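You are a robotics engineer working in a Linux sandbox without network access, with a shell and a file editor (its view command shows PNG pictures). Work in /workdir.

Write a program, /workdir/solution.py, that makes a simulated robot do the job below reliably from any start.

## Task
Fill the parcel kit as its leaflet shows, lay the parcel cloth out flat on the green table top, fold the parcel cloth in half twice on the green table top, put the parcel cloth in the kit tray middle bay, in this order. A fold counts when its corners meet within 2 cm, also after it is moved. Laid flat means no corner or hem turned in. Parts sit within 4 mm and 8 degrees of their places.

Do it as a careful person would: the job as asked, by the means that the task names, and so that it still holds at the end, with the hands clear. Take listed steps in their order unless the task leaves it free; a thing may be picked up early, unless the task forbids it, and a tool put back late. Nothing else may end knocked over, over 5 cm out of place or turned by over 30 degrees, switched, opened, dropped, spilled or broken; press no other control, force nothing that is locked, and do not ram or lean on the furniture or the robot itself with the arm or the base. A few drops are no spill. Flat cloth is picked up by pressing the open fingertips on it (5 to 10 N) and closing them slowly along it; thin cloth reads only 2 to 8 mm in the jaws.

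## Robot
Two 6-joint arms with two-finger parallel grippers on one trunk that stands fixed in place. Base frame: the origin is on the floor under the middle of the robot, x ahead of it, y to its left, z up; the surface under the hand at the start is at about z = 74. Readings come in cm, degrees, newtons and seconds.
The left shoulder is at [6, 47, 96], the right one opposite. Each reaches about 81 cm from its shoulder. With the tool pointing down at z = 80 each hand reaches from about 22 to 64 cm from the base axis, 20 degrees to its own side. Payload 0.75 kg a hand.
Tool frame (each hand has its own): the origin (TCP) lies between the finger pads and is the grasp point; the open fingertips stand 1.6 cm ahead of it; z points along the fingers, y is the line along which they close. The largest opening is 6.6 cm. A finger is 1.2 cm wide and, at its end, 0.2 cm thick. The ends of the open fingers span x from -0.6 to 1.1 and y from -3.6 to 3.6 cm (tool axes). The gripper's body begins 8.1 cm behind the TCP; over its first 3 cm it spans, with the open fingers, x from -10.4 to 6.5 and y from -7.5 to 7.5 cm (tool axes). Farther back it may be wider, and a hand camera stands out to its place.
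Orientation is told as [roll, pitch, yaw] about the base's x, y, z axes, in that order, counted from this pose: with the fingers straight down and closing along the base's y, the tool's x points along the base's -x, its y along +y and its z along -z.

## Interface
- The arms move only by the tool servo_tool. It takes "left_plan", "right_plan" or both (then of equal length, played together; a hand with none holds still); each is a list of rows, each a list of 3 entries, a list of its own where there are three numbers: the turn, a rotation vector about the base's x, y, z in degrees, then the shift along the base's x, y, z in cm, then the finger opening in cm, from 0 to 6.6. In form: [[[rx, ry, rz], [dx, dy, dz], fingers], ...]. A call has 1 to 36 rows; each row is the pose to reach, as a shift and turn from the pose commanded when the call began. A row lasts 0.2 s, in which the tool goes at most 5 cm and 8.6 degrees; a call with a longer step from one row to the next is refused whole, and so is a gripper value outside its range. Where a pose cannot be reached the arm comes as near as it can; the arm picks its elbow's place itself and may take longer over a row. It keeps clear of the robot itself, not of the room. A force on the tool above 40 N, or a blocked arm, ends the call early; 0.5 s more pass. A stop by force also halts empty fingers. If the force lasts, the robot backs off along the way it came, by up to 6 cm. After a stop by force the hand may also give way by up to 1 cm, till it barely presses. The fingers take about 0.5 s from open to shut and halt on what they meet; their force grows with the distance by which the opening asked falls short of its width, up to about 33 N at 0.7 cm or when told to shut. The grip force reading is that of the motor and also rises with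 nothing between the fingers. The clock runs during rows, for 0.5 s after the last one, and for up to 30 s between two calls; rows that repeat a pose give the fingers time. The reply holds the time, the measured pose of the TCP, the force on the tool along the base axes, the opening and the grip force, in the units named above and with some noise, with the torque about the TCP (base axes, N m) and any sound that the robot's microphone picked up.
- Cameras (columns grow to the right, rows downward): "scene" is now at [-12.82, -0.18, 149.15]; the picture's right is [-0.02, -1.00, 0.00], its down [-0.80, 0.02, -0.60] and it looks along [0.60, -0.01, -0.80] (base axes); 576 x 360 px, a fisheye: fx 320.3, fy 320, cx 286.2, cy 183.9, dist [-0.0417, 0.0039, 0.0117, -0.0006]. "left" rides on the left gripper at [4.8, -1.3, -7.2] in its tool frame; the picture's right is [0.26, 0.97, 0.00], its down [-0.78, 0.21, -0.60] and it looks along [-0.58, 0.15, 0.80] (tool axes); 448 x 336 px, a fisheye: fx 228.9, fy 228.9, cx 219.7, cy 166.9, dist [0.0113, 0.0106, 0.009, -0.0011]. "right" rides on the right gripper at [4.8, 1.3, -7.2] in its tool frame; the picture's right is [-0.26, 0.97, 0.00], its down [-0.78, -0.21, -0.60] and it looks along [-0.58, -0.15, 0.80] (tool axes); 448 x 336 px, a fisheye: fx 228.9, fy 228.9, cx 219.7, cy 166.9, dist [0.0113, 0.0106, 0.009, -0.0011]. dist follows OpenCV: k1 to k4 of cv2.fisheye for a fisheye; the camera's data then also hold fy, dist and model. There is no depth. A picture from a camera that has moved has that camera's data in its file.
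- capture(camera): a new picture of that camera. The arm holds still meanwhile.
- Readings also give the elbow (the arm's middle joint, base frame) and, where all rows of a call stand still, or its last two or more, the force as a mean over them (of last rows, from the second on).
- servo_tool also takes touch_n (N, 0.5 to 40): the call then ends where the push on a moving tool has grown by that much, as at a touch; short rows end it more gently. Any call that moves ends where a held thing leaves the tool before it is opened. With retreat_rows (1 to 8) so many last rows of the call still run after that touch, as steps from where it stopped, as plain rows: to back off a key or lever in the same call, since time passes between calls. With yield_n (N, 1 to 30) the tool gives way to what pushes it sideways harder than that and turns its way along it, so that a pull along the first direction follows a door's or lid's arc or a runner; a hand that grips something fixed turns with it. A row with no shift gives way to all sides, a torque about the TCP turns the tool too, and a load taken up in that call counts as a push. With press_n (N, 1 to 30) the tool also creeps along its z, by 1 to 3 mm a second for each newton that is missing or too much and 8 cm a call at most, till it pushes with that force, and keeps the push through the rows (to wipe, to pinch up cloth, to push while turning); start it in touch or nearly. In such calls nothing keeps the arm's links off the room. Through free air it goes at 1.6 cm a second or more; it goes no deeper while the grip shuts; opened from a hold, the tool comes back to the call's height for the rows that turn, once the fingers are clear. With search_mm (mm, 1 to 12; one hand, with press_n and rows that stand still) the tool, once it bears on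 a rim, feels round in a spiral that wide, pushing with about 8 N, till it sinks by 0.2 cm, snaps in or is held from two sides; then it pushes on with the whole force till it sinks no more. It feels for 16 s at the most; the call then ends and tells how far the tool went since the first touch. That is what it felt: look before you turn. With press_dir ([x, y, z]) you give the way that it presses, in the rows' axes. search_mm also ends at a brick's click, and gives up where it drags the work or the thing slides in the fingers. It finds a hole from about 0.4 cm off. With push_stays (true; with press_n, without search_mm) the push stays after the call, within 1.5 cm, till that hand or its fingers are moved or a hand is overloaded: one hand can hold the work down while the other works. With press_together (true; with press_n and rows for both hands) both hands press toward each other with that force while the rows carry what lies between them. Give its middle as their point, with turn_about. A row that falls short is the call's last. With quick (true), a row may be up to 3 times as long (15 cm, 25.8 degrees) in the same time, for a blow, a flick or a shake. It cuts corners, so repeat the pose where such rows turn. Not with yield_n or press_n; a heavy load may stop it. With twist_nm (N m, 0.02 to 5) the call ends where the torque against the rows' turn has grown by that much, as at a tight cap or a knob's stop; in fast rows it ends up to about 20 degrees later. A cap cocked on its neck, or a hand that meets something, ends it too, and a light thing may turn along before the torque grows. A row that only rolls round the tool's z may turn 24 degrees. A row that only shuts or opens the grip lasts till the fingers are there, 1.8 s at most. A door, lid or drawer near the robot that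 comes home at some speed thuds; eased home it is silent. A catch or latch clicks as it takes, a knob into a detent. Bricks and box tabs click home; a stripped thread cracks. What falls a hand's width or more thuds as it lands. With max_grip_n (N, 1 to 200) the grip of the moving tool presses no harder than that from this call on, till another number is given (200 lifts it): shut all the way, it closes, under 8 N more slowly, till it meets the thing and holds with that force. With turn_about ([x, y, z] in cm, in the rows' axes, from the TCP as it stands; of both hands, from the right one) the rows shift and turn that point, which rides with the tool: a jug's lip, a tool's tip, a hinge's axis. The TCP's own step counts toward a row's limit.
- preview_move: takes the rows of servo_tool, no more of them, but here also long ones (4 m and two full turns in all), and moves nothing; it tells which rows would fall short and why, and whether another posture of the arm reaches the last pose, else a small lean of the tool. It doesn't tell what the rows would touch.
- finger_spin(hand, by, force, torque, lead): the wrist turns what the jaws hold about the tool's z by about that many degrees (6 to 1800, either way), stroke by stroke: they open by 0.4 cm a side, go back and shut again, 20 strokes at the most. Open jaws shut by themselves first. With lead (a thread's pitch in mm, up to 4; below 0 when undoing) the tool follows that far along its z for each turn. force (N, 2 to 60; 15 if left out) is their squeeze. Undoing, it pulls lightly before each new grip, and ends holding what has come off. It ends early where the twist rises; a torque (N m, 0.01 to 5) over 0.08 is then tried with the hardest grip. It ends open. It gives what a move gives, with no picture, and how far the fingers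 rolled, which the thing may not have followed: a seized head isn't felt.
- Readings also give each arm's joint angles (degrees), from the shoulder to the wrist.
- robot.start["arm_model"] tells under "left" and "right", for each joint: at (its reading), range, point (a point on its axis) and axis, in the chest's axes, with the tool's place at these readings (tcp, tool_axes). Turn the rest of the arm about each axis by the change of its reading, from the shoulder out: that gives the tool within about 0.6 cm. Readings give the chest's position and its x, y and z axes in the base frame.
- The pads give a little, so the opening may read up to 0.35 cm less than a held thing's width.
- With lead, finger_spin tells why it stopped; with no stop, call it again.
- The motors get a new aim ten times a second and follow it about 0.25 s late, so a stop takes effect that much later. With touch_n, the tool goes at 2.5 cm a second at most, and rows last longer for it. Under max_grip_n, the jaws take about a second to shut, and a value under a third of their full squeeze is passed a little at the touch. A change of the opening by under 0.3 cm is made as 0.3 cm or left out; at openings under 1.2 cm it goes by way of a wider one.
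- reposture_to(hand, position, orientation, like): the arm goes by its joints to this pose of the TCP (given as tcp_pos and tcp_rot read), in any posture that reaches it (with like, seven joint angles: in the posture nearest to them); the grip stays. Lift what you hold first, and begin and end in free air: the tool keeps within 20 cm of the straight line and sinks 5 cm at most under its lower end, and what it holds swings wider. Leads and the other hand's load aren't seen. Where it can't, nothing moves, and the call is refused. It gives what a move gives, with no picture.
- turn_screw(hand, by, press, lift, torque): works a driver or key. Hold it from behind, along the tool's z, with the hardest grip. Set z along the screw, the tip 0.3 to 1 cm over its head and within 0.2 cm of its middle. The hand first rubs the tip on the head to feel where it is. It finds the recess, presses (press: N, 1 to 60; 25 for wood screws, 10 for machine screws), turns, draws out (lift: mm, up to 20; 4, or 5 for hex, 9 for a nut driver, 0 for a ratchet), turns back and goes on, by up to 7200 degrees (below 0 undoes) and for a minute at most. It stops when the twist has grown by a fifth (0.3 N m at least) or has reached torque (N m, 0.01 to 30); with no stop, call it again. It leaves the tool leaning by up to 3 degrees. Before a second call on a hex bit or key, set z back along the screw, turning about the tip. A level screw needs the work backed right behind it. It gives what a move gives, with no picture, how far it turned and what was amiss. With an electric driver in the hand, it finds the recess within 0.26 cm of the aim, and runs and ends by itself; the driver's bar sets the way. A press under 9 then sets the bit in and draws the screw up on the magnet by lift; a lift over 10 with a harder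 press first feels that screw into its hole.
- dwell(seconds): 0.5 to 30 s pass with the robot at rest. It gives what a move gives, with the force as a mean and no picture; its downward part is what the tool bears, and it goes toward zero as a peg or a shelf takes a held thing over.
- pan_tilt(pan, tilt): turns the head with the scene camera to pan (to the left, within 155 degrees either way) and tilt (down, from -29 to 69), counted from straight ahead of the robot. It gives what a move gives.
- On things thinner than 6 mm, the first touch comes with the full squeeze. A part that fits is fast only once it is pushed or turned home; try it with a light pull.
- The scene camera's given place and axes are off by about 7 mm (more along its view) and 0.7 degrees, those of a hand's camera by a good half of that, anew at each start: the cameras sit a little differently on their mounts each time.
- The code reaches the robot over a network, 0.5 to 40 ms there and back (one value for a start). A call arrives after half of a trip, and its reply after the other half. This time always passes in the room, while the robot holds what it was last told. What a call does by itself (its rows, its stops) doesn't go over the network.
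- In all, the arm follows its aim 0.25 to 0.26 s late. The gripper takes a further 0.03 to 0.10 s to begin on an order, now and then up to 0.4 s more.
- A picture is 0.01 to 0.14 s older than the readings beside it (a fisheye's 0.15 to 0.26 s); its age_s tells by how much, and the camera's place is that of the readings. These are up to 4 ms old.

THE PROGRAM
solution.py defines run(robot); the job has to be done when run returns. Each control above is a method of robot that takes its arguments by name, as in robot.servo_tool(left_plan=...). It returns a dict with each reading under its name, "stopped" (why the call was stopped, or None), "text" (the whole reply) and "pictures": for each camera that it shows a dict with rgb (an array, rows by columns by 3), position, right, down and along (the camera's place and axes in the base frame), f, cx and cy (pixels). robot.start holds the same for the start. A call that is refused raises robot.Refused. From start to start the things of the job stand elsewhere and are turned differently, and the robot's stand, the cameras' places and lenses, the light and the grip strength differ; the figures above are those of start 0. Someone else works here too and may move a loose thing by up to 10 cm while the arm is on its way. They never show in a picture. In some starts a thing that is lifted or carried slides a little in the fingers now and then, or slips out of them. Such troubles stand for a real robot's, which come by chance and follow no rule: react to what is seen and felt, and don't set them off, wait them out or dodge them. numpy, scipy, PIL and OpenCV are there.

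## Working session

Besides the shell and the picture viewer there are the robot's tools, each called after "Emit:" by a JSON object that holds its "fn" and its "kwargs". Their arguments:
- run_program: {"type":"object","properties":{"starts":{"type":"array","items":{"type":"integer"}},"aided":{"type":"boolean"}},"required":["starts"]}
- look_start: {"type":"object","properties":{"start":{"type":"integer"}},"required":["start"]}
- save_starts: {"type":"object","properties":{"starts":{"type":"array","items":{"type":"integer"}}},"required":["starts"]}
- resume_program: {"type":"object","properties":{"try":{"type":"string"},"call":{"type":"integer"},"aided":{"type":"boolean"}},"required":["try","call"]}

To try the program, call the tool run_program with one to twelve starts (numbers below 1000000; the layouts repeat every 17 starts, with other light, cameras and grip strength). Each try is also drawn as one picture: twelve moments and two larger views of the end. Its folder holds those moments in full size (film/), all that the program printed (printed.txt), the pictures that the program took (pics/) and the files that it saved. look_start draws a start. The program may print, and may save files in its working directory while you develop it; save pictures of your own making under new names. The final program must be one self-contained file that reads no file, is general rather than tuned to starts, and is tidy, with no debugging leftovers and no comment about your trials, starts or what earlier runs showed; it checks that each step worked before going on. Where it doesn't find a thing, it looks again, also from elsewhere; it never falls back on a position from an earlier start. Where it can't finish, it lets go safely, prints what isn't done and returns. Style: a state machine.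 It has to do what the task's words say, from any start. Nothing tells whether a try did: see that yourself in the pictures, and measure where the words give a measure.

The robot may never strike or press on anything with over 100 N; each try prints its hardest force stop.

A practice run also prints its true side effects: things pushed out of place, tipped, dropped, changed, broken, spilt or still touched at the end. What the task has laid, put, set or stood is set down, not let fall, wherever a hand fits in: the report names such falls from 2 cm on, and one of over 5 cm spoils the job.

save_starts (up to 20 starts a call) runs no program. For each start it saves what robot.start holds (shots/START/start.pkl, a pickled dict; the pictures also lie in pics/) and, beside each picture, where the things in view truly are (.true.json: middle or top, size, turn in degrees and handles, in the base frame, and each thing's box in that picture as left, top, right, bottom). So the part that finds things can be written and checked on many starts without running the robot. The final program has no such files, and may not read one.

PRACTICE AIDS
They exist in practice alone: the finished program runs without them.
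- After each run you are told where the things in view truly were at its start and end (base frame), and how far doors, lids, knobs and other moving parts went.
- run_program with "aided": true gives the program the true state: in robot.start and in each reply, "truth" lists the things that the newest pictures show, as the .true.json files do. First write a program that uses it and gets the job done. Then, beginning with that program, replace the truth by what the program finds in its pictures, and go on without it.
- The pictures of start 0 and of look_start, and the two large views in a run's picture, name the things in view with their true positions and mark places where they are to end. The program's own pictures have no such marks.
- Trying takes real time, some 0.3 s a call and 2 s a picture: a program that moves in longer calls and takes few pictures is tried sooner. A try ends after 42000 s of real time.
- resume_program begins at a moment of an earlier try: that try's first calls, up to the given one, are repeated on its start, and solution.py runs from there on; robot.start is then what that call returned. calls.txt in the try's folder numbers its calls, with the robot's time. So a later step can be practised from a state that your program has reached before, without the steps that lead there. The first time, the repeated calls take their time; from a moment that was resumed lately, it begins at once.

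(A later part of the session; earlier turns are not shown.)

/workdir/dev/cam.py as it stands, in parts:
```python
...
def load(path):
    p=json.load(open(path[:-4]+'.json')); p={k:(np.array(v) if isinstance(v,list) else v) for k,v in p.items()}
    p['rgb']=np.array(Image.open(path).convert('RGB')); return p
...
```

```bash
cd /workdir; cat dev/dbg.py
```

```text
import numpy as np, pickle, cv2, time, os
from PIL import Image
np.set_printoptions(suppress=True,linewidth=220,precision=2)
QUIET=[False]; ECHO=[False]; STATE={'t':0,'n':0}
def fmt(a):
    if isinstance(a,np.ndarray) and a.shape==(4,4):
        return 'P(%.2f %.2f %.2f|x %.1f|z %.3f %.3f %.3f)'%(*a[:3,3],np.degrees(np.arctan2(a[1,0],a[0,0])),*a[:3,2])
    if isinstance(a,(float,np.floating)): return '%.2f'%a
    if isinstance(a,(list,tuple)): return '('+' '.join(fmt(x) for x in a)+')'
    return str(a)
def log(*a):
    s='[%d %.0f] '%(STATE['n'],STATE['t'])+' '.join(fmt(x) for x in a)
    if ECHO[0]: print(s)
    elif not QUIET[0]:
        with open('log.txt','a') as f: f.write(s+'\n')
def keep(name,obj):
    if ECHO[0] or QUIET[0]: return
    os.makedirs('keep',exist_ok=True)
    pickle.dump(obj,open('keep/%s.pkl'%name,'wb'))
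def overlay(view,items=(),z=1):
    im=view.rgb.copy(); im[view.hidden>0]=im[view.hidden>0]//2+np.uint8([0,0,50])
    im=cv2.resize(im,None,fx=z,fy=z,interpolation=cv2.INTER_CUBIC)
    for k,it in enumerate(items):
        P=it[0].edges(it[1],view.eye)[0] if isinstance(it,tuple) else np.reshape(it,(-1,3))
        for u in (view.pixel(P)+.5)*z-.5: cv2.circle(im,(int(round(u[0])),int(round(u[1]))),1 if isinstance(it,tuple) else 2,[(0,255,255),(255,255,0),(255,0,255)][k%3],-1)
    return im
def snap(name,view,items=()):
    if ECHO[0] or QUIET[0]: return
    os.makedirs('dbg',exist_ok=True)
    im=view if isinstance(view,np.ndarray) else overlay(view,items,2)
    Image.fromarray(im).save('dbg/%04d_%s.jpg'%(STATE['n'],name.replace(' ','_')),quality=90)
def truth(thing):
    """the true entry nearest to a thing's supposed middle, as text"""
    try:
        T=thing.T;m=thing.middle if hasattr(thing.shape,'length') else T[:3,3]-T[:3,2]*thing.shape.half[2]
        t=min((t for t in STATE['truth'] if t['name']==thing.shape.name),key=lambda t:np.linalg.norm(t['centre']-m))
        return 'mine-true %s true %s yaw %s tilt %s'%((m-t['centre']).round(2),t['centre'],t.get('yaw'),t.get('tilt'))
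    except Exception as e: return ''
def _shared(G): return {k:v for k,v in G.items() if k in ('TRAY','BLACK','PINK','REEL','BOTTLE','CANDLE','WAX','SEAL','LEAFLET')}
def checkpoint(job,state,G):
    if ECHO[0] or QUIET[0]: return
    ids={id(v):k for k,v in _shared(G).items()};ids[id(job.rig.robot)]='robot'
    class P(pickle.Pickler):
        def persistent_id(s,o):
            if isinstance(o,type) and G.get(o.__name__) is o: return 'class '+o.__name__
            return ids.get(id(o))
        def reducer_override(s,o):
            if type(o).__name__=='View': return (object.__new__,(type(o),),dict(o.__dict__,maps=None))
            return NotImplemented
    os.makedirs('keep',exist_ok=True)
    P(open('keep/ck%04d.pkl'%STATE['n'],'wb'),2).dump((job,state,dict(STATE)))
def restore(path,robot,G):
    class U(pickle.Unpickler):
        def persistent_load(s,k): return robot if k=='robot' else G[k[6:]] if k.startswith('class ') else G[k]
    job,state,st=U(open(path,'rb')).load();STATE.update(st)
    import glob; fs=glob.glob(os.path.dirname(path)+'/view*.pkl')
    if fs: BIAS[0]=pickle.load(open(sorted(fs)[-1],'rb'))['bias']
    return job,state
def resumed(robot,G):
    """(job,state) if this run is a resume; dev/resume.json maps 'time' of the moment to a checkpoint"""
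    import glob,json
    if robot.start.get('time',0)<1: return None
    best=None
    for d in open('/workdir/dev/resume.txt').read().split():
        for l in open(f'/workdir/runs/{d}/log.txt'):
            if ' CHECKPOINT ' in l:
                w=l.split();k=w.index('CHECKPOINT');miss=abs(float(w[k+2])-robot.start['left_tcp_pos'][0])+abs(float(w[k+3])-robot.start['right_tcp_pos'][1])+abs(float(w[k+4])-robot.start['time'])/20
                if best is None or miss<=best[0]: best=(miss,f'/workdir/runs/{d}/keep/ck%04d.pkl'%int(w[k+1]))
    job,state=restore(best[1],robot,G);log('resumed',best)
    return job,state
def mark(job,state,G):
    log('STATE',state,'CHECKPOINT',STATE['n'],job.rig.left.fk(job.rig.left.q)[0,3],job.rig.right.fk(job.rig.right.q)[1,3],float(STATE['t']))
    checkpoint(job,state,G)
# ---- cloth
V={}; BIAS=[np.eye(4)]
def tc():
    return next((t for t in STATE.get('truth') or [] if t['name']=='parcel cloth'),None)
def own():
    t=tc(); return None if not t or 'own_corners' not in t else np.array(t['own_corners'])@BIAS[0][:3,:3].T+BIAS[0][:3,3]
def view(c,v,name='v'):
    if ECHO[0] or QUIET[0]: return
    name+='-'+(v.arm.name if v.arm else 'scene'); snap(name,v.rgb)
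    if V.get('keep'): keep('view%04d_%s'%(STATE['n'],name),dict(rgb=v.rgb,lens=v.lens,frame=v.frame,hidden=v.hidden,reference=v.reference,arm=v.arm and v.arm.name,truth=STATE.get('truth') or [],tcps=[b.tcp for b in c.rig.arms],bias=BIAS[0],tray=c.rig.things[0].T,leaflet=c.rig.things[3].T))
def status(name):
    C=own()
    if C is not None:
        D=np.linalg.norm(C[:,None]-C,axis=-1)
        log('TRUE',name,C.round(2).tolist(),'open',tc()['lies_open'],'top',tc()['top_z'],'d01 %.1f d32 %.1f d03 %.1f d12 %.1f max %.1f'%(D[0,1],D[3,2],D[0,3],D[1,2],D.max()))
def shots(c,name):
    if not V.get('shots'): return
    for a in [a for a in c.rig.arms if a.tcp[0,3]>18 and abs(a.tcp[1,3])<56][:2]+[None]*(name!='pinched'): view(c,c.rig.picture(a),name)
    status(name); log('widths',[a.width for a in c.rig.arms],[a.tcp[:3,3] for a in c.rig.arms])
def crease(c,across):
    C=own()
    if C is None: return ''
    out=[]
    for a,b in (c.rig.arms,c.rig.arms[::-1]):
        p,q=[x.tcp[:3,:3]@(.25,0,1.6)+x.tcp[:3,3] for x in (a,b)]; d=(C-p)@across; near=np.linalg.norm(C-p,axis=1)<np.linalg.norm(C-q,axis=1)
        out.append(d[near].round(2).tolist())
    return 'true offsets %s'%out
def outline(c,vs):
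    status('look')
    if ECHO[0] or QUIET[0]: return
    o=c.outline; m=o.middle; H=27; st=H/195; g=np.arange(H,-H,-st)[:390]; P=np.stack(np.meshgrid(g+m[0],g+m[1],[74.15],indexing='ij'),-1)[:,:,0]; acc=0;w=0
    for v in vs:
        k=v.sees(P)*(1/np.linalg.norm(P-v.eye,axis=-1))**8; u=v.pixel(P).astype(np.float32); acc=acc+k[...,None]*cv2.remap(v.rgb,u[...,0],u[...,1],cv2.INTER_LINEAR); w=w+k
    im=np.ascontiguousarray(np.uint8(acc/(w[...,None]+1e-40))); U=lambda p:(int(round((m[1]+H-p[1])/st)),int(round((m[0]+H-p[0])/st)))
    for p,s in zip(o.rim,o.sure): cv2.circle(im,U(p),0,(0,0,255) if s else (255,0,255))
    for k,p in enumerate(own() if own() is not None else []): cv2.circle(im,U(p),2,(255,0,0),-1); cv2.putText(im,str(k),U(p-(2,0,0)),0,.4,(255,0,0),1)
    for k in o.corners()[:6]:
        a=np.radians(k.inward); cv2.line(im,U(k.point),U(k.point+2.3*np.array([np.cos(a),np.sin(a),0])),(0,255,255),1); cv2.putText(im,'%d'%(100*k.score),U(k.point+(1,0,0)),0,.45,(255,255,0),1)
    cv2.putText(im,'%.0f %.0f'%tuple(m[:2]),(300,385),0,.45,(255,255,255),1); snap('top',im)
def behind(corner,folds,share):
    """the true verdict, where there is one"""
    C=own()
    if C is None or not V.get('true behind'): return share
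    near=C[np.argsort(np.linalg.norm(C[:,:2]-corner[:2],axis=1))[:2*folds]]
    low=near[:,2].min()<75.6; log('true behind',low,near[:,2]); return float(low)
def quick(c,name,arm=None,corner=None):
    "perhaps one hand picture, and the true tips"
    if not V.get('quick'): return
    if arm: view(c,c.rig.picture(arm),name)
    C=own(); nm=np.linalg.norm
    if C is None: return
    D=nm(C[:,None]-C,axis=-1); H=nm(C[:,None,:2]-C[:,:2],axis=-1); P=np.array([.25,0,1.6])
    near=[(a.name[0],k,t.round(1).tolist()) for a in c.rig.arms for k in range(4) for t in [a.tcp[:3,:3].T@(C[k]-a.tcp[:3,3])-P] if nm(t)<8 and a.width<3]
    log('XP',name,'spread %.1f (3d %.1f)'%(H.max(),D.max()),'rel',(C-np.r_[C[:,:2].mean(0),74]).round(1).tolist(),'mean',C.mean(0)[:2],*(['corner',corner[:2]] if corner is not None else []),*(['tool',near,[a.width for a in c.rig.arms]] if near else []))
    return H.max()
def scene(c,name):
    if V.get('quick'): view(c,c.rig.picture(),name); quick(c,name)
def trace(rig,name):
    C=own() if V.get('trace') and name=='servo_tool' and not (ECHO[0] or QUIET[0]) else None
    if C is not None:
        import json
        with open('trace.txt','a') as f: f.write(json.dumps([STATE['n'],C.round(2).tolist(),[(a.tcp[:3,:3]@(.25,0,1.6)+a.tcp[:3,3]).round(2).tolist()+[a.width] for a in rig.arms],tc()['lies_open']])+'\n')
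RR=np.array([(-14.6,20.6),(14.6,20.6),(14.6,-20.6),(-14.6,-20.6)])
def errors(C):
    "how far each true corner lies inward of the best rectangle: (across, along)"
    best=None; C=C[:,:2]; norm=lambda a:np.linalg.norm(a,axis=-1)
    for M in (RR,RR*(1,-1)):
        for drop in (None,0,1,2,3):
            k=[i for i in range(4) if i!=drop]; a=M[k]-M[k].mean(0); b=C[k]-C[k].mean(0)
            t=np.arctan2((a[:,0]*b[:,1]-a[:,1]*b[:,0]).sum(),(a*b).sum()); Q=np.array([[np.cos(t),-np.sin(t)],[np.sin(t),np.cos(t)]])
            d=((M-M[k].mean(0))@Q.T+C[k].mean(0)-C)@Q*np.sign(M); s=np.minimum(norm(d),1.2).sum()
            if best is None or s<best[0]: best=(s,d)
    return best[1]
def verdict(c,fault):
    C=own()
    if C is None or ECHO[0] or QUIET[0]: return fault
    if c.folds:
        log('XP verdict',c.folds,fault); quick(c,'looked')
        return None if V.get('go on') else fault
    e=errors(C); worst=np.linalg.norm(e,axis=1).max()
    log('XP verdict',0,fault,'| worst %.1f'%worst,e.round(1).tolist(),'z',(C[:,2]-74).round(1).tolist(),'open',tc()['lies_open'],c.remedies)
    if not fault and worst>V.get('worst',1.5) and V.get('veto',0)>0: V['veto']-=1; return 'VETO'
    return fault
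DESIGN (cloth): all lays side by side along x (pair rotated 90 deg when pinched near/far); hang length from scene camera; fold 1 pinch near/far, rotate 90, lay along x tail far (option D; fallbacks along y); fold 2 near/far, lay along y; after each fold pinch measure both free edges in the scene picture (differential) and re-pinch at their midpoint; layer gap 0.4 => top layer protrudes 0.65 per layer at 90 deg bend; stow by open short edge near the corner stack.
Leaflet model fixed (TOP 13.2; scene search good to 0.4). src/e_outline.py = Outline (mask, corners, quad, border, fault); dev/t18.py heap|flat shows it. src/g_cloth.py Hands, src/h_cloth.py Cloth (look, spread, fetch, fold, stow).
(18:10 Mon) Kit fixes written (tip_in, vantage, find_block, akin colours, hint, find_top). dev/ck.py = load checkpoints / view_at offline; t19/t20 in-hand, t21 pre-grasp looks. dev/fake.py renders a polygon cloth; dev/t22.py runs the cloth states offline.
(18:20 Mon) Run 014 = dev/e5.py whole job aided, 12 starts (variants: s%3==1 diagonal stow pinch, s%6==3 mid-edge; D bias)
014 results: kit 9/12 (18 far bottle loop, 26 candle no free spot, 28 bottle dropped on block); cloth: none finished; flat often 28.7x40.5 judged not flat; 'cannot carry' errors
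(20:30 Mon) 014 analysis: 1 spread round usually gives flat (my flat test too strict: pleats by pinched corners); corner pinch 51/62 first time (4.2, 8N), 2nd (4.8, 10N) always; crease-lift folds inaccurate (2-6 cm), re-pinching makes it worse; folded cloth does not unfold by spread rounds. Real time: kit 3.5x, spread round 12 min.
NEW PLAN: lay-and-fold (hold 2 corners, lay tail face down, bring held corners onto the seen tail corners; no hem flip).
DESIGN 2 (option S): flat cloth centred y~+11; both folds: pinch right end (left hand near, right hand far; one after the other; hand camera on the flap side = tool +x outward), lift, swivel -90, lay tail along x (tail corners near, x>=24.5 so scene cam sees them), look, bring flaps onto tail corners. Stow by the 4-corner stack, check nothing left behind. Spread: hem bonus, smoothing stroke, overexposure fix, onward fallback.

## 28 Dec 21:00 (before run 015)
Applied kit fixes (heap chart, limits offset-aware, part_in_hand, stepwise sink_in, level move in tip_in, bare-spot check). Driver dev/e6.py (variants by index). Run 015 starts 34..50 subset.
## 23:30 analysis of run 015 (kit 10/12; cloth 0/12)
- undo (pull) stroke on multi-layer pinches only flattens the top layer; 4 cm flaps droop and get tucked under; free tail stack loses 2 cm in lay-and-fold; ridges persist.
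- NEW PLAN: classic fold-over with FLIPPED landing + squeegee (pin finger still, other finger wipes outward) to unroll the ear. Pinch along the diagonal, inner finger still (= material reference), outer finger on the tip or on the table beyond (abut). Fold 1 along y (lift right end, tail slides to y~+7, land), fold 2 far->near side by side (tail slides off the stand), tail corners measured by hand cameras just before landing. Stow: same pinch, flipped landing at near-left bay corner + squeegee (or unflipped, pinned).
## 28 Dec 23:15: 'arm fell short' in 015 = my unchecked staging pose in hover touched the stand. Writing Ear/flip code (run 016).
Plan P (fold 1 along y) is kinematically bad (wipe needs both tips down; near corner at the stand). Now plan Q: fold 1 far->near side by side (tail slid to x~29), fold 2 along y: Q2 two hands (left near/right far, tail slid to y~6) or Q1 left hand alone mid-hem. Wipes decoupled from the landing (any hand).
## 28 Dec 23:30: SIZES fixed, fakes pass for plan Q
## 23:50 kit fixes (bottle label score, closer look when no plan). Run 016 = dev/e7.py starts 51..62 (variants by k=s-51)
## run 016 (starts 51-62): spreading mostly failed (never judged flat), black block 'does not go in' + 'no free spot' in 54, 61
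## 29 Dec 01:45: 016 fold: hem between hands rolled back, leading finger in a loop dragged cloth. Building own offline cloth sim (dev/jit.py, dev/sim.py) to screen strategies.
## 29 Dec 03:00 model: one layer crease-lift best (0.4-0.8); two layers crease-lift long order 3.4-8.5, short order 2.8-7 (1.1-2.4 with bias); flipped infeasible. Plan: kit robust, spread robust, fold 1 crease-lift, fold 2 variants on real runs.
## 29 Dec 03:15 ideas: undo on a stack slips at the wrong interface (only top layer flattens); undo on bare floor should work. Candidates: (a) edge grip by flex-and-flip (inner finger pins, outer abuts and rises), (b) tip-aiming with right chirality, ridge left, (c) crease-lift with bias. Run 017 = primitive study.
## 29 Dec 03:35 launching run 017 (dev/e8.py, starts 63-74)
## run 017 done: spreading failed in 8/12 (5 rounds); 68,69,71,72 folded
## 29 Dec 04:45 analysis of 017: stretch stopped early (absolute lag test); pair bonuses outweighed cleanliness -> diagonal traps; fetch ruins open cloth; narrow spans 'cannot carry'; tail tucks (trailing path slack at touchdown -> front-load drag).
Flipped abut fold 2: top layer's ear stands 2-3 cm and falls OUTWARD on release (aim short by ~3.5), bottom layer loops (loses 1-2 + 1.26). Lift the end where the BOTTOM layer protrudes (right end, tips near, usual face). Never print TEXT log lines.
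## 29 Dec 04:50: sequential experiments from 017_start71 ck 241 (dev/e9.py, variants popped from dev/queue.json): flipped fold 2 (short aim, wipe), crease-lift fold 2 (1/2 hands), stow by abut pinch on the closed edge with heel at touchdown.
018: flip w=4.6 (extra 1.0) + wipe -> 1.4 cm. stow end (w5.5) -> 6 cm
019: fold again 1.6 (3d 2.0); stow abut along diagonal w4.8: lower layers loop, 2.0 (3d 3.1); wipe in bay drags packet. Next: pinch ACROSS the diagonal
020: fold 1.6 (3d 1.7) w/ wipe 5.0; stow ACROSS diagonal (d3.8, w6.4): 3 layers stay within 1.3, bottom layer slipped out of the jaws while hanging.
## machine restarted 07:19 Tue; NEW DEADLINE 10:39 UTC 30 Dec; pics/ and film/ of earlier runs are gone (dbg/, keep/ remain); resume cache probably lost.
```

```bash
cd /workdir; for s in 128 130 131 125 127; do echo == $s; grep -a "XP verdict 0" runs/029_start$s/log.txt | cut -c1-200 | sed 's/(draw out.*//' ; done; python3 - <<'E'
import pickle,glob
f=sorted(glob.glob('runs/029_start128/keep/view*'))[-1]
d=pickle.load(open(f,'rb'))
for t in d['truth']:
    if t['name']=='parcel cloth': print(t)
E
```

```text
== 128
[318 643] XP verdict 0 it measures 25.8 by 17.8 cm | worst 18.7 ((7.90 11.20) (9.80 16.00) (3.80 13.40) (5.70 13.90)) z (0.10 0.10 0.10 0.10) open 0.28 ()
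[333 676] XP verdict 0 it measures 28.0 by 37.6 cm | worst 10.7 ((7.10 2.90) (8.70 6.10) (-0.90 3.90) (0.70 5.20)) z (0.30 0.20 0.10 0.10) open 0.66 
[346 702] XP verdict 0 it measures 26.9 by 40.7 cm | worst 15.6 ((-0.50 0.60) (11.30 10.80) (-0.20 -0.70) (0.20 1.20)) z (0.20 0.10 0.10 0.10) open 0.74 
[360 730] XP verdict 0 it measures 28.4 by 39.6 cm | worst 5.2 ((0.20 -0.30) (1.70 2.10) (-1.50 4.90) (1.50 1.80)) z (0.40 0.10 0.10 0.10) open 0.91 
[373 757] XP verdict 0 it measures 28.1 by 40.3 cm | worst 6.1 ((-0.30 0.20) (3.00 5.30) (-0.20 -0.50) (0.20 0.70)) z (0.30 0.10 0.10 0.10) open 0.92 
[386 783] XP verdict 0 it measures 29.0 by 40.2 cm | worst 5.3 ((0.70 0.80) (1.90 5.00) (0.20 1.00) (-0.50 -0.20)) z (0.50 0.10 0.10 0.10) open 0.94 
[399 810] XP verdict 0 it measures 28.4 by 40.5 cm | worst 5.5 ((-0.40 0.20) (3.70 4.00) (-0.30 -0.50) (0.10 0.80)) z (0.30 0.10 0.10 0.10) open 0.92 
[422 873] XP verdict 0 a corner is turned in | worst 3.6 ((0.30 0.20) (2.10 2.90) (-0.80 0.30) (1.10 2.80)) z (0.90 0.10 0.10 0.10) open 0.96 
[436 901] XP verdict 0 it measures 28.5 by 40.1 cm | worst 2.8 ((0.80 1.60) (1.50 2.40) (0.40 1.20) (-0.50 0.50)) z (1.00 0.10 0.10 0.10) open 0.92 
[449 927] XP verdict 0 PAT | worst 4.6 ((-0.40 0.10) (3.00 3.50) (-0.40 -0.60) (0.00 0.70)) z (0.70 0.10 0.10 0.10) open 0.94 
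[460 958] XP verdict 0 PAT | worst 5.1 ((-0.40 0.10) (3.60 3.60) (-0.40 -0.60) (0.00 0.70)) z (0.70 0.20 0.10 0.10) open 0.94 
[471 988] XP verdict 0 a corner is turned in | worst 5.1 ((-0.40 0.10) (3.70 3.50) (-0.40 -0.60) (0.00 0.70)) z (0.70 0.30 0.10 0.10) open 0.94 
[485 1016] XP verdict 0 a corner is turned in | worst 3.2 ((0.50 0.80) (2.20 2.40) (0.10 0.60) (-0.30 0.10)) z (0.70 0.10 0.10 0.10) open 0.95 
[498 1042] XP verdict 0 PAT | worst 4.5 ((-0.30 -0.10) (3.20 3.20) (-0.40 -0.40) (-0.10 0.40)) z (0.70 0.20 0.10 0.10) open 0.97 
[509 1073] XP verdict 0 PAT | worst 4.7 ((-0.30 -0.10) (3.30 3.30) (-0.40 -0.40) (-0.10 0.40)) z (0.70 0.20 0.10 0.10) open 0.96 
[520 1104] XP verdict 0 a corner is turned in | worst 4.6 ((-0.30 -0.10) (3.40 3.10) (-0.40 -0.40) (-0.10 0.40)) z (0.70 0.30 0.10 0.10) open 0.97 
[533 1131] XP verdict 0 PAT | worst 3.0 ((0.50 0.90) (2.00 2.30) (0.20 0.80) (-0.30 0.20)) z (0.70 0.10 0.10 0.10) open 0.95 
[544 1161] XP verdict 0 PAT | worst 3.3 ((0.50 0.90) (2.30 2.40) (0.20 0.80) (-0.30 0.20)) z (0.70 0.20 0.10 0.10) open 0.95 
[555 1192] XP verdict 0 a corner is turned in | worst 3.3 ((0.50 0.90) (2.30 2.40) (0.20 0.80) (-0.30 0.20)) z (0.70 0.20 0.10 0.10) open 0.95 
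== 130
[342 698] XP verdict 0 it measures 26.3 by 18.7 cm | worst 20.5 ((8.10 9.20) (10.50 17.60) (1.60 14.20) (4.00 12.60)) z (0.10 0.10 0.10 0.10) open 0.31 ()
[357 730] XP verdict 0 it measures 27.7 by 38.1 cm | worst 11.9 ((5.70 0.90) (8.40 8.40) (-1.40 4.60) (1.30 4.70)) z (0.20 0.10 0.10 0.10) open 0.63 
[370 756] XP verdict 0 it measures 26.2 by 40.1 cm | worst 16.7 ((-0.50 1.30) (11.40 12.20) (-0.10 -0.70) (0.40 2.10)) z (0.10 0.10 0.20 0.10) open 0.68 
[389 789] XP verdict 0 it measures 28.1 by 39.1 cm | worst 8.7 ((1.00 1.30) (3.60 7.90) (0.50 1.40) (-0.60 -0.20)) z (0.20 0.10 0.30 0.10) open 0.87 
[405 816] XP verdict 0 it measures 27.0 by 39.3 cm | worst 7.7 ((-0.60 0.30) (3.60 6.80) (-0.00 -0.80) (0.60 1.20)) z (0.10 0.10 0.20 0.10) open 0.86 
[424 846] XP verdict 0 it measures 28.9 by 39.4 cm | worst 6.5 ((0.70 1.20) (2.90 5.80) (0.30 1.00) (-0.40 0.20)) z (0.10 0.20 0.40 0.10) open 0.92 
[437 872] XP verdict 0 it measures 28.1 by 39.1 cm | worst 3.1 ((0.30 -0.10) (2.20 2.20) (-0.90 -0.40) (1.00 2.60)) z (0.20 0.10 0.20 0.10) open 0.89 
[473 953] XP verdict 0 it measures 31.4 by 29.4 cm | worst 6.8 ((0.90 4.90) (1.40 6.70) (-0.10 6.00) (0.30 5.60)) z (1.10 0.10 0.80 0.10) open 0.74 
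[498 1019] XP verdict 0 it measures 26.9 by 30.1 cm | worst 7.6 ((1.70 7.10) (1.50 7.40) (0.10 7.60) (-0.10 6.80)) z (0.90 0.10 1.10 0.10) open 0.63 
== 131
[343 648] XP verdict 0 it measures 23.2 by 24.3 cm | worst 17.5 ((8.40 9.90) (9.60 14.60) (2.40 13.00) (3.60 11.60)) z (0.10 0.10 0.10 0.10) open 0.33 ()
[359 683] XP verdict 0 it measures 27.4 by 38.5 cm | worst 10.6 ((6.60 1.70) (8.80 5.80) (-1.10 2.80) (1.00 4.80)) z (0.10 0.10 0.10 0.10) open 0.67 
[373 710] XP verdict 0 it measures 28.3 by 39.4 cm | worst 19.2 ((-0.10 1.70) (15.80 10.80) (0.20 -0.10) (0.20 1.70)) z (0.50 0.10 0.20 0.10) open 0.58 
[387 739] XP verdict 0 it measures 28.6 by 39.4 cm | worst 4.8 ((0.60 0.80) (1.80 1.70) (-1.30 4.60) (1.20 2.60)) z (0.20 0.10 0.10 0.10) open 0.89 
[401 765] XP verdict 0 it measures 28.3 by 40.0 cm | worst 3.5 ((0.10 -0.60) (2.00 2.90) (-0.90 0.20) (1.00 2.20)) z (0.40 0.10 0.10 0.10) open 0.91 
[415 793] XP verdict 0 PAT | worst 2.6 ((0.40 0.40) (1.20 2.40) (0.10 0.50) (-0.30 -0.10)) z (0.60 0.10 0.10 0.10) open 0.97 
[427 825] XP verdict 0 PAT | worst 2.4 ((0.40 0.50) (1.20 2.10) (0.10 0.50) (-0.30 -0.10)) z (0.60 0.10 0.10 0.10) open 0.97 
[439 857] XP verdict 0 a corner is turned in | worst 2.5 ((0.40 0.50) (1.30 2.10) (0.10 0.50) (-0.30 -0.10)) z (0.60 0.10 0.10 0.10) open 0.97 
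[453 884] XP verdict 0 PAT | worst 3.0 ((-0.10 0.10) (1.60 2.60) (-0.20 -0.20) (-0.10 0.20)) z (0.40 0.10 0.10 0.10) open 0.98 
[465 916] XP verdict 0 PAT | worst 3.2 ((-0.10 0.10) (1.70 2.70) (-0.10 -0.10) (-0.10 0.20)) z (0.40 0.10 0.10 0.10) open 0.97 
[477 948] XP verdict 0 a corner is turned in | worst 3.0 ((-0.10 0.10) (1.50 2.60) (-0.10 -0.10) (-0.10 0.20)) z (0.40 0.10 0.10 0.10) open 0.98 
[491 975] XP verdict 0 PAT | worst 2.4 ((0.40 0.50) (0.80 2.20) (0.10 0.60) (-0.30 -0.20)) z (0.40 0.10 0.10 0.10) open 0.96 
[503 1006] XP verdict 0 PAT | worst 2.7 ((0.40 0.50) (1.20 2.40) (0.10 0.60) (-0.30 -0.20)) z (0.40 0.10 0.10 0.10) open 0.96 
[515 1038] XP verdict 0 a corner is turned in | worst 2.7 ((0.40 0.50) (1.10 2.40) (0.10 0.60) (-0.30 -0.20)) z (0.40 0.10 0.10 0.10) open 0.96 
[541 1098] XP verdict 0 PAT | worst 3.0 ((0.50 0.20) (1.80 2.40) (-0.60 0.50) (0.80 2.10)) z (1.00 0.10 0.10 0.10) open 0.95 
[561 1156] XP verdict 0 PAT | worst 3.2 ((0.20 0.30) (1.90 2.50) (-0.20 0.30) (-0.30 0.00)) z (1.00 0.10 0.10 0.10) open 0.98 
[573 1188] XP verdict 0 a corner is turned in | worst 2.9 ((0.20 0.30) (1.60 2.40) (-0.20 0.30) (-0.30 0.00)) z (1.00 0.10 0.10 0.10) open 0.98 
== 125
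[319 637] XP verdict 0 it measures 26.2 by 19.0 cm | worst 19.2 ((7.80 11.30) (9.50 16.70) (1.90 14.30) (3.60 13.80)) z (0.10 0.20 0.10 0.10) open 0.30 ()
[335 673] XP verdict 0 it measures 28.0 by 37.4 cm | worst 8.6 ((6.40 3.20) (7.50 4.10) (-0.70 2.50) (0.40 4.80)) z (0.10 0.10 0.10 0.10) open 0.69 
[349 702] XP verdict 0 it measures 26.8 by 40.7 cm | worst 13.7 ((-0.40 0.10) (10.70 8.70) (-0.10 -0.50) (0.20 0.60)) z (0.10 0.10 0.10 0.10) open 0.79 
[363 731] XP verdict 0 it measures 28.6 by 39.1 cm | worst 6.2 ((0.70 1.10) (0.80 6.20) (0.40 1.00) (-0.40 0.10)) z (0.20 0.10 0.10 0.10) open 0.90 
[377 756] XP verdict 0 it measures 28.1 by 39.5 cm | worst 3.3 ((-0.10 -0.30) (1.80 2.80) (-0.80 0.00) (1.20 2.40)) z (0.30 0.10 0.10 0.10) open 0.89 
[391 784] XP verdict 0 PAT | worst 2.2 ((0.50 0.90) (0.50 2.10) (0.20 0.80) (-0.30 0.10)) z (0.60 0.10 0.10 0.10) open 0.95 
[403 816] XP verdict 0 it measures 28.8 by 40.5 cm | worst 1.5 ((0.50 1.40) (-0.30 -0.10) (0.10 0.30) (-0.20 -0.40)) z (0.60 0.10 0.10 0.10) open 0.95 
[417 843] XP verdict 0 None | worst 0.5 ((-0.20 -0.00) (0.20 0.10) (-0.10 -0.40) (0.20 0.40)) z (0.30 0.10 0.10 0.10) open 0.96 
== 127
[312 577] XP verdict 0 it measures 25.9 by 22.6 cm | worst 15.0 ((8.40 11.00) (9.00 12.10) (4.30 11.30) (4.80 11.80)) z (0.10 0.30 0.10 0.10) open 0.34 ()
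[334 619] XP verdict 0 it measures 27.4 by 38.7 cm | worst 9.5 ((7.60 2.60) (9.00 3.20) (-0.70 1.20) (0.70 4.60)) z (0.20 0.10 0.10 0.10) open 0.71 
[354 652] XP verdict 0 it measures 26.3 by 38.8 cm | worst 9.5 ((6.30 0.30) (8.70 3.80) (-0.30 0.50) (2.00 3.60)) z (0.70 0.40 0.10 0.10) open 0.71 
[371 683] XP verdict 0 a side is not straight | worst 5.7 ((2.70 5.10) (-0.20 -0.10) (0.20 0.20) (-0.10 -0.30)) z (0.30 0.60 0.10 0.10) open 0.88 
[391 715] XP verdict 0 a side is not straight | worst 1.5 ((-0.00 -0.30) (0.20 0.00) (-0.20 -0.30) (0.30 1.40)) z (0.20 0.50 0.10 0.10) open 0.94 
[428 795] XP verdict 0 it measures 29.4 by 40.9 cm | worst 4.6 ((0.10 -0.10) (3.90 2.50) (0.20 0.20) (0.00 -0.30)) z (0.40 0.10 0.70 0.10) open 0.96 
[448 829] XP verdict 0 it measures 28.5 by 39.9 cm | worst 1.6 ((0.80 1.40) (-0.10 -0.00) (0.50 1.30) (-0.40 0.10)) z (0.40 0.10 0.60 0.10) open 0.93 
[464 857] XP verdict 0 a side is not straight | worst 0.9 ((-0.10 -0.10) (0.50 0.50) (-0.30 -0.50) (0.30 0.80)) z (0.30 0.10 0.60 0.10) open 0.95 
[484 890] XP verdict 0 it measures 30.7 by 41.6 cm | worst 0.3 ((0.00 -0.10) (-0.10 -0.20) (-0.10 -0.00) (-0.20 -0.20)) z (0.50 0.10 0.70 0.10) open 1.00 
[501 920] XP verdict 0 None | worst 0.7 ((0.00 -0.10) (0.30 0.30) (-0.40 -0.50) (0.20 0.30)) z (0.30 0.10 0.60 0.10) open 0.98 
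{'name': 'parcel cloth', 'centre': [39.0, 9.8, 74.1], 'corners': [[53.5, -9.8, 74.1], [53.4, 28.3, 74.4], [24.2, 29.1, 74.7], [24.2, -11.0, 74.1]], 'top_z': 74.8, 'own_corners': [[24.2, 29.1, 74.7], [50.6, 28.2, 74.2], [53.5, -9.8, 74.1], [24.2, -11.0, 74.1]], 'lies_open': 0.95}
```

```bash
cd /workdir; cat src/d_rig.py
```

```text
# ---------------------------------------------------------------- the robot in its room

class Thing:
    """Something on the table or in a hand; T is None while its place is not known."""

    def __init__(self, shape, T=None):
        self.shape, self.T, self.placed = shape, T, False
        self.handled = 0

    def distance(self, points):
        return self.shape.distance(apply(inv(self.T), points))

    @property
    def middle(self):
        return apply(self.T, self.shape.length / 2 * Z) if isinstance(self.shape, Part) else pos(self.T)

    @property
    def top(self):
        return TABLE + (27 if self.shape is LEAFLET else 10)

    @property
    def standing(self):
        return self.T[2, 2] > 0.9


class Rig:
    """Moves the arms clear of what is known to stand about, and takes pictures."""

    def __init__(self, robot):
        self.robot = robot
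        self.arms = self.left, self.right = [Arm(name, robot.start) for name in ("left", "right")]
        self.things = []
        self.calibration = self.reference = None

    def other(self, arm):
        return self.left if arm is self.right else self.right

    def call(self, name, **arguments):
        try:
            reply = getattr(self.robot, name)(**arguments)
        except self.robot.Refused as refusal:
            raise Retry(f"{name} was refused: {refusal}")
        dbg.STATE['n'] += 1; dbg.STATE['t'] = reply.get('time', dbg.STATE['t']); dbg.STATE['truth'] = reply.get('truth') or dbg.STATE.get('truth')  # DBG
        if reply.get('stopped'): log('stopped', reply['stopped'][:110])  # DBG
        if "left_tcp_pos" in reply:
            for arm in self.arms:
                arm.read(reply)
                if reply.get("stopped"):
                    arm.resync()
        dbg.trace(self, name)  # DBG
        return reply

    # ------------------------------------------------------------ moving

    def follow(self, paths, free=True, openings=None, cloth=None, **options):
        """Plays joint paths together, the fingers going evenly to any openings; free: nothing is to be touched.

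        With cloth ("held" or "pressed") the move goes on after a finger has lost touch with it.
        """
        count = max(len(path) for path in paths.values()) + 1
        grips = {arm: np.full(count, arm.grip) for arm in paths}
        for arm, opening in (openings or {}).items():
            arm.grip = opening
            grips[arm] = np.interp(np.arange(count), (-1, count - 2), (arm.width, opening)).clip(0, OPEN)
        paths = {arm: np.vstack([path] + [path[-1]] * (count - len(path))) for arm, path in paths.items()}
        plans = {arm: arm.commands(path) for arm, path in paths.items()}
        starts, done, shortfalls = {arm: arm.joints for arm in paths}, 0, 0
        while done < count:
            rows = {arm: self.rows(arm, poses[done:done + 36], grips[arm][done:]) for arm, poses in plans.items()}
            length = min(len(r) for r in rows.values())
            reply = self.call("servo_tool", **{arm.name + "_plan": r[:length] for arm, r in rows.items()}, **options)
            slip = cloth and re.search(r"row (\d+).*left the tool", reply["stopped"] or "")
            if slip:
                for arm in paths if cloth == "pressed" else ():
                    arm.command = arm.fk(arm.q)
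                done += max(1, min(int(slip[1]), length - 1))
                continue
            if reply["stopped"]:
                return reply["stopped"]
            for arm, r in rows.items():
                spin, shift, _ = r[length - 1]
                arm.command = pose(pos(arm.command) + shift, rot(spin) @ arm.command[:3, :3])
            if any(norm(pos(arm.command) - pos(arm.fk(arm.q))) > 5 for arm in paths):
                for arm in paths:
                    arm.resync()
                shortfalls += 1
                log('short', done, length, count, [arm.tcp for arm in paths])  # DBG
                if not cloth or shortfalls > 8:
                    return "the arm fell short"
                gaps = sum(norm(pos(poses[done:done + length]) - pos(arm.command)) for arm, poses in plans.items())
                length = min(gaps.argmin() + 2, count - done - 1)
            done += length
        for arm, path in paths.items():
            if free:
                arm.learn(path[-1] - (path[-4] if count > 3 else starts[arm]))
        return None

    @staticmethod
    def rows(arm, poses, grips):
        """Servo rows to as many of these poses as one call can take."""
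        rows, last = [], np.zeros(6)
        for T, grip in zip(poses, grips):
            row = np.r_[rotvec(T[:3, :3] @ arm.command[:3, :3].T), pos(T) - pos(arm.command)]
            excess = max(norm(row[:3] - last[:3]) / 8.4, norm(row[3:] - last[3:]) / 4.9)
            if excess > 1 and rows:
                break
            last = row / max(excess, 1)
            rows.append([last[:3].tolist(), last[3:].tolist(), float(grip)])
        return rows

    def must(self, paths, **options):
        stopped = self.follow(paths, **options)
        if stopped:
            raise Retry(f"a move was stopped: {stopped}")

    def slide(self, arm, *poses, step=3.0, **options):
        """Moves the tool straight through these poses."""
        self.must({arm: self.way(arm, poses, step)}, **options)

    @staticmethod
    def way(arm, poses, step):
        path = np.vstack([arm.line(A, B, step) for A, B in zip([arm.tcp, *poses], poses)])
        if np.abs(np.diff(np.vstack([arm.joints, path]), axis=0)).max() > 40:
            raise Retry(f"the {arm.name} arm cannot go that way")
        return path

    def glide(self, stops, step=2.0, force=0, **options):
        """Moves the tools in step with each other, each straight through its list of poses, pressing down with any force."""
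        stops = {arm: [arm.tcp, *poses] for arm, poses in stops.items()}
        legs = {arm: [(A, pos(B) - pos(A), rotvec(B[:3, :3] @ A[:3, :3].T)) for A, B in zip(poses, poses[1:])]
                for arm, poses in stops.items()}
        rows = np.max([[max(norm(shift) / step, norm(spin) / 6, 1e-3) for _, shift, spin in own]
                       for own in legs.values()], 0)
        ends = np.r_[0, np.cumsum(rows)]
        moments = np.interp(eased(ends[-1]) * ends[-1], ends, np.arange(len(ends)))
        paths = {}
        for arm, own in legs.items():
            index = np.minimum(moments.astype(int), len(own) - 1)
            poses = [pose(pos(own[k][0]) + s * own[k][1], rot(s * own[k][2]) @ own[k][0][:3, :3])
                     for k, s in zip(index, moments - index)]
            paths[arm] = arm.ik(np.array(poses))[0]
            if np.abs(np.diff(np.vstack([arm.joints, paths[arm]]), axis=0)).max() > 40:
                raise Retry(f"the {arm.name} arm cannot go that way")
            if force:
                paths[arm] = np.array([arm.pressing(q, force) for q in paths[arm]])
        self.must(paths, **options)

    def settle(self, arm, T, point=(0, 0, 0), within=0.06):
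        """Corrects the last bit, until this point of the tool is over its place at T."""
        for _ in range(4):
            miss = apply(arm.tcp, point) - apply(T, point)
            log('settle', miss) if VERBOSE else 0  # DBG
            if norm(miss * (1, 1, 0.3)) < within:
                return
            self.must({arm: arm.ik(T)[0][None]})

    def fingers(self, openings, force=200, step=OPEN):
        """Opens or shuts the fingers by so many cm a row; tells whether nothing stopped them."""
        for attempt in range(3):
            count = int(np.ceil(max(abs(opening - arm.width) for arm, opening in openings.items()) / step))
            plans = {}
            for arm, opening in openings.items():
                arm.grip = float(np.clip(opening, 0, OPEN))
                widths = np.r_[np.linspace(min(arm.width, OPEN), arm.grip, count + 1)[1:], arm.grip].clip(0)
                plans[arm.name + "_plan"] = [[[0, 0, 0], [0, 0, 0], width] for width in widths.tolist()]
            if not self.call("servo_tool", max_grip_n=force, **plans)["stopped"]:
                return attempt == 0
        raise Retry("the fingers keep being stopped")

    # ------------------------------------------------------------ keeping clear

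    def clearance(self, arm, poses, opening=None, ignore=(), alone=False, loaded=False):
        """For each tool pose, the arm's least distance from the things, the stand and the other arm."""
        centres, radii = arm.balls(poses, max(arm.width, arm.grip) if opening is None else opening)
        allowance = 2.0 * (radii == 0)
        if loaded and arm.load:
            skin = arm.load.shape.skin
            centres = np.concatenate([centres, apply(poses @ arm.held, skin)], -2)
            radii, allowance = (np.r_[values, np.zeros(len(skin))] for values in (radii, allowance))
        above = (centres[..., 2] - radii - TABLE + allowance).min(-1)
        gaps = box_distance(centres - np.mean(STAND, 0), (STAND[1] - STAND[0]) / 2)
        carried = [a.load for a in self.arms]
        for thing in self.things:
            if thing.T is not None and thing not in ignore and thing not in carried:
                near = centres[..., 2] - radii < thing.top + 4
                gaps[near] = np.minimum(gaps[near], thing.distance(centres[near]))
        least = np.minimum((gaps - radii).min(-1), above)
        other = self.other(arm)
        if not alone and norm(pos(other.tcp) - pos(other.park)) > 8:
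            least = np.minimum(least, apart((centres, radii), other.balls(other.tcp, other.width)))
        return least

    def effort(self, arm, poses, starts, opening, ignore):
        """What it costs to bring the tool from starts to poses; infinite where it cannot."""
        (q, margin), (q_start, margin_start) = arm.ik(poses), arm.ik(starts)
        margin = np.minimum(margin, margin_start)
        able = (margin > 1) & (np.abs(q - q_start).max(-1) < 60)
        gaps = np.full(len(poses), np.inf)
        for share in (0,) if starts is poses else (0, 0.25, 1):
            if able.any():
                ways = shifted(poses[able], share * (pos(starts) - pos(poses))[able])
                gaps[able] = np.minimum(gaps[able], self.clearance(arm, ways, opening, ignore, alone=True))
                able &= gaps > 0.05
        return np.where(able, 1.2 * np.maximum(0, 1.8 - gaps) ** 2 + np.maximum(0, 1 - margin / 10)
                        + np.abs(q[:, 5] - arm.joints[5]) / 250, np.inf)

    def route(self, arm, goal, ignore=()):
        """A joint path to the goal that keeps clear of everything."""
        here, end = arm.tcp, arm.ik(goal)[0]
        ends = self.clearance(arm, np.array([here, goal]), ignore=ignore, loaded=True)

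        def raised(T, height):
            inward = np.arange(0, 13, 2)[:, None] * unit((arm.shoulder - pos(T)) * (1, 1, 0))
            poses = shifted(T, (max(0, height - T[2, 3]) * Z + inward) * (height > T[2, 3]))
            return poses[(arm.ik(poses)[1] > -1).argmax()]

        def ways():
            yield arm.sweep(arm.joints, end)
            middles = [None] + [arm.ik(pose(arm.shoulder + turn(2, yaw) @ (out, 0, up), tool(yaw)))[0]
                                for out, up in ((28, 8), (22, 14)) for yaw in
                                heading(pos(np.array([here, goal])) - arm.shoulder)]
            for middle, height in itertools.product(middles, (89, 94, 99, 104, 110)):
                A, B = raised(here, height), raised(goal, height)
                stops, margins = arm.ik(np.array([A, B]))
                if margins.min() > -2:
                    stops = stops if middle is None else [stops[0], middle, stops[1]]
                    yield np.vstack([arm.line(here, A)] * int(A[2, 3] > here[2, 3])
                                    + [arm.sweep(a, b) for a, b in zip(stops, stops[1:])]
                                    + [arm.line(B, goal)] * int(B[2, 3] > goal[2, 3]))

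        best = (-np.inf, None)
        for path in ways():
            fine = np.vstack([path, (path + np.vstack([arm.joints, path[:-1]])) / 2])
            poses = arm.fk(fine)
            wanted = np.minimum(3.0, np.min([gap + 0.12 * norm(pos(poses) - pos(T))
                                             for gap, T in zip(ends, (here, goal))], 0))
            spare = (self.clearance(arm, poses, ignore=ignore, loaded=True) - wanted).min()
            if spare > -0.3:
                return path
            best = max(best, (spare, path), key=lambda entry: entry[0])
        log('route: tight', best[0], ends, here, goal)  # DBG
        if best[0] < -1.5:
            raise Retry(f"no free way for the {arm.name} arm")
        return best[1]

    def go(self, arm, goal, ignore=()):
        self.must({arm: self.route(arm, goal, ignore)})

    def go_all(self, goals):
        """Moves the arms to their goals, together where their ways keep apart."""
        if len(goals) == 2:
            try:
                paths = {arm: self.route(arm, goal) for arm, goal in goals.items()}
            except Retry:
                paths = None
            if paths:
                rows = np.arange(max(map(len, paths.values())))
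                balls = [arm.balls(arm.fk(path[np.minimum(rows, len(path) - 1)]), OPEN) for arm, path in paths.items()]
                if apart(*balls).min() > 3:
                    return self.must(paths)
        for arm in sorted(goals, key=lambda a: -self.clearance(a, goals[a][None])[0]):
            self.go(arm, goals[arm])

    def rise(self, arm):
        """Lifts the tool out from among the things."""
        T = arm.tcp
        if T[2, 3] < 88:
            way = unit(Z - T[:3, 2]) * (90 - T[2, 3])
            self.follow({arm: self.way(arm, [shifted(T, way)], 2.0)})

    def park(self, *arms):
        self.go_all({arm: arm.park for arm in arms if norm(pos(arm.tcp) - pos(arm.park)) > 3})

    # ------------------------------------------------------------ looking

    def picture(self, arm=None):
        """A view from this arm's camera, or from the head."""
        name = arm.name if arm else "scene"
        picture = self.call("capture", camera=name)["pictures"][name]
        if arm:
            view = View(picture, arm.tcp @ arm.mount, self.reference)
            view.arm, view.q = arm, arm.q
            view.hide_fingers(arm.tcp, arm.width)
            if arm.width > OPEN - 0.2:
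                arm.sight = copy.copy(view)
                view.hidden = view.hidden.copy()
        else:
            self.calibration = self.calibration or Calibration(self.arms, camera_pose(picture))
            view = View(picture, self.calibration.scene, self.reference)
            self.reference = view.reference
        for seen in self.arms:
            if seen is not arm:
                centres, radii = seen.balls(seen.tcp, seen.width)
                view.hide_balls(centres, np.maximum(radii, 0.5))
        return view

    def viewpoint(self, arm, target, distance, yaws=range(-165, 181, 15), pitches=(15, 0, 30, -15, -30, -45),
                  rolls=(0,), points=None):
        """A tool pose from which the camera has the target, and most of the points, in the free part of its picture."""
        angles = mesh(yaws, pitches, rolls)
        R = tool(*angles.T)
        poses = pose(target - R @ (distance * unit(np.array([-0.25, 0, 1])) + pos(arm.mount)), R)
        q, margin = arm.ik(poses)
        cost = (np.abs(q - arm.joints).max(1) / 90 + np.abs(angles[:, 1] - pitches[0]) / 30
                + 100 * (margin < 3) + 100 * (self.clearance(arm, poses, loaded=True) < 3))
        for k in np.flatnonzero(cost < 100) if points is not None else ():
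            arm.sight.frame = poses[k] @ arm.mount
            cost[k] += 20 * (1 - arm.sight.sees(points).mean())
        return poses[cost.argmin()] if cost.min() < 100 else None


def apart(one, two):
    """The least gap between two sets of balls."""
    (a, ra), (b, rb) = one, two
    square = (a * a).sum(-1)[..., None] + (b * b).sum(-1)[..., None, :] - 2 * a @ np.swapaxes(b, -1, -2)
    return (np.sqrt(np.maximum(square, 0)) - ra[:, None] - rb).min((-1, -2))
```

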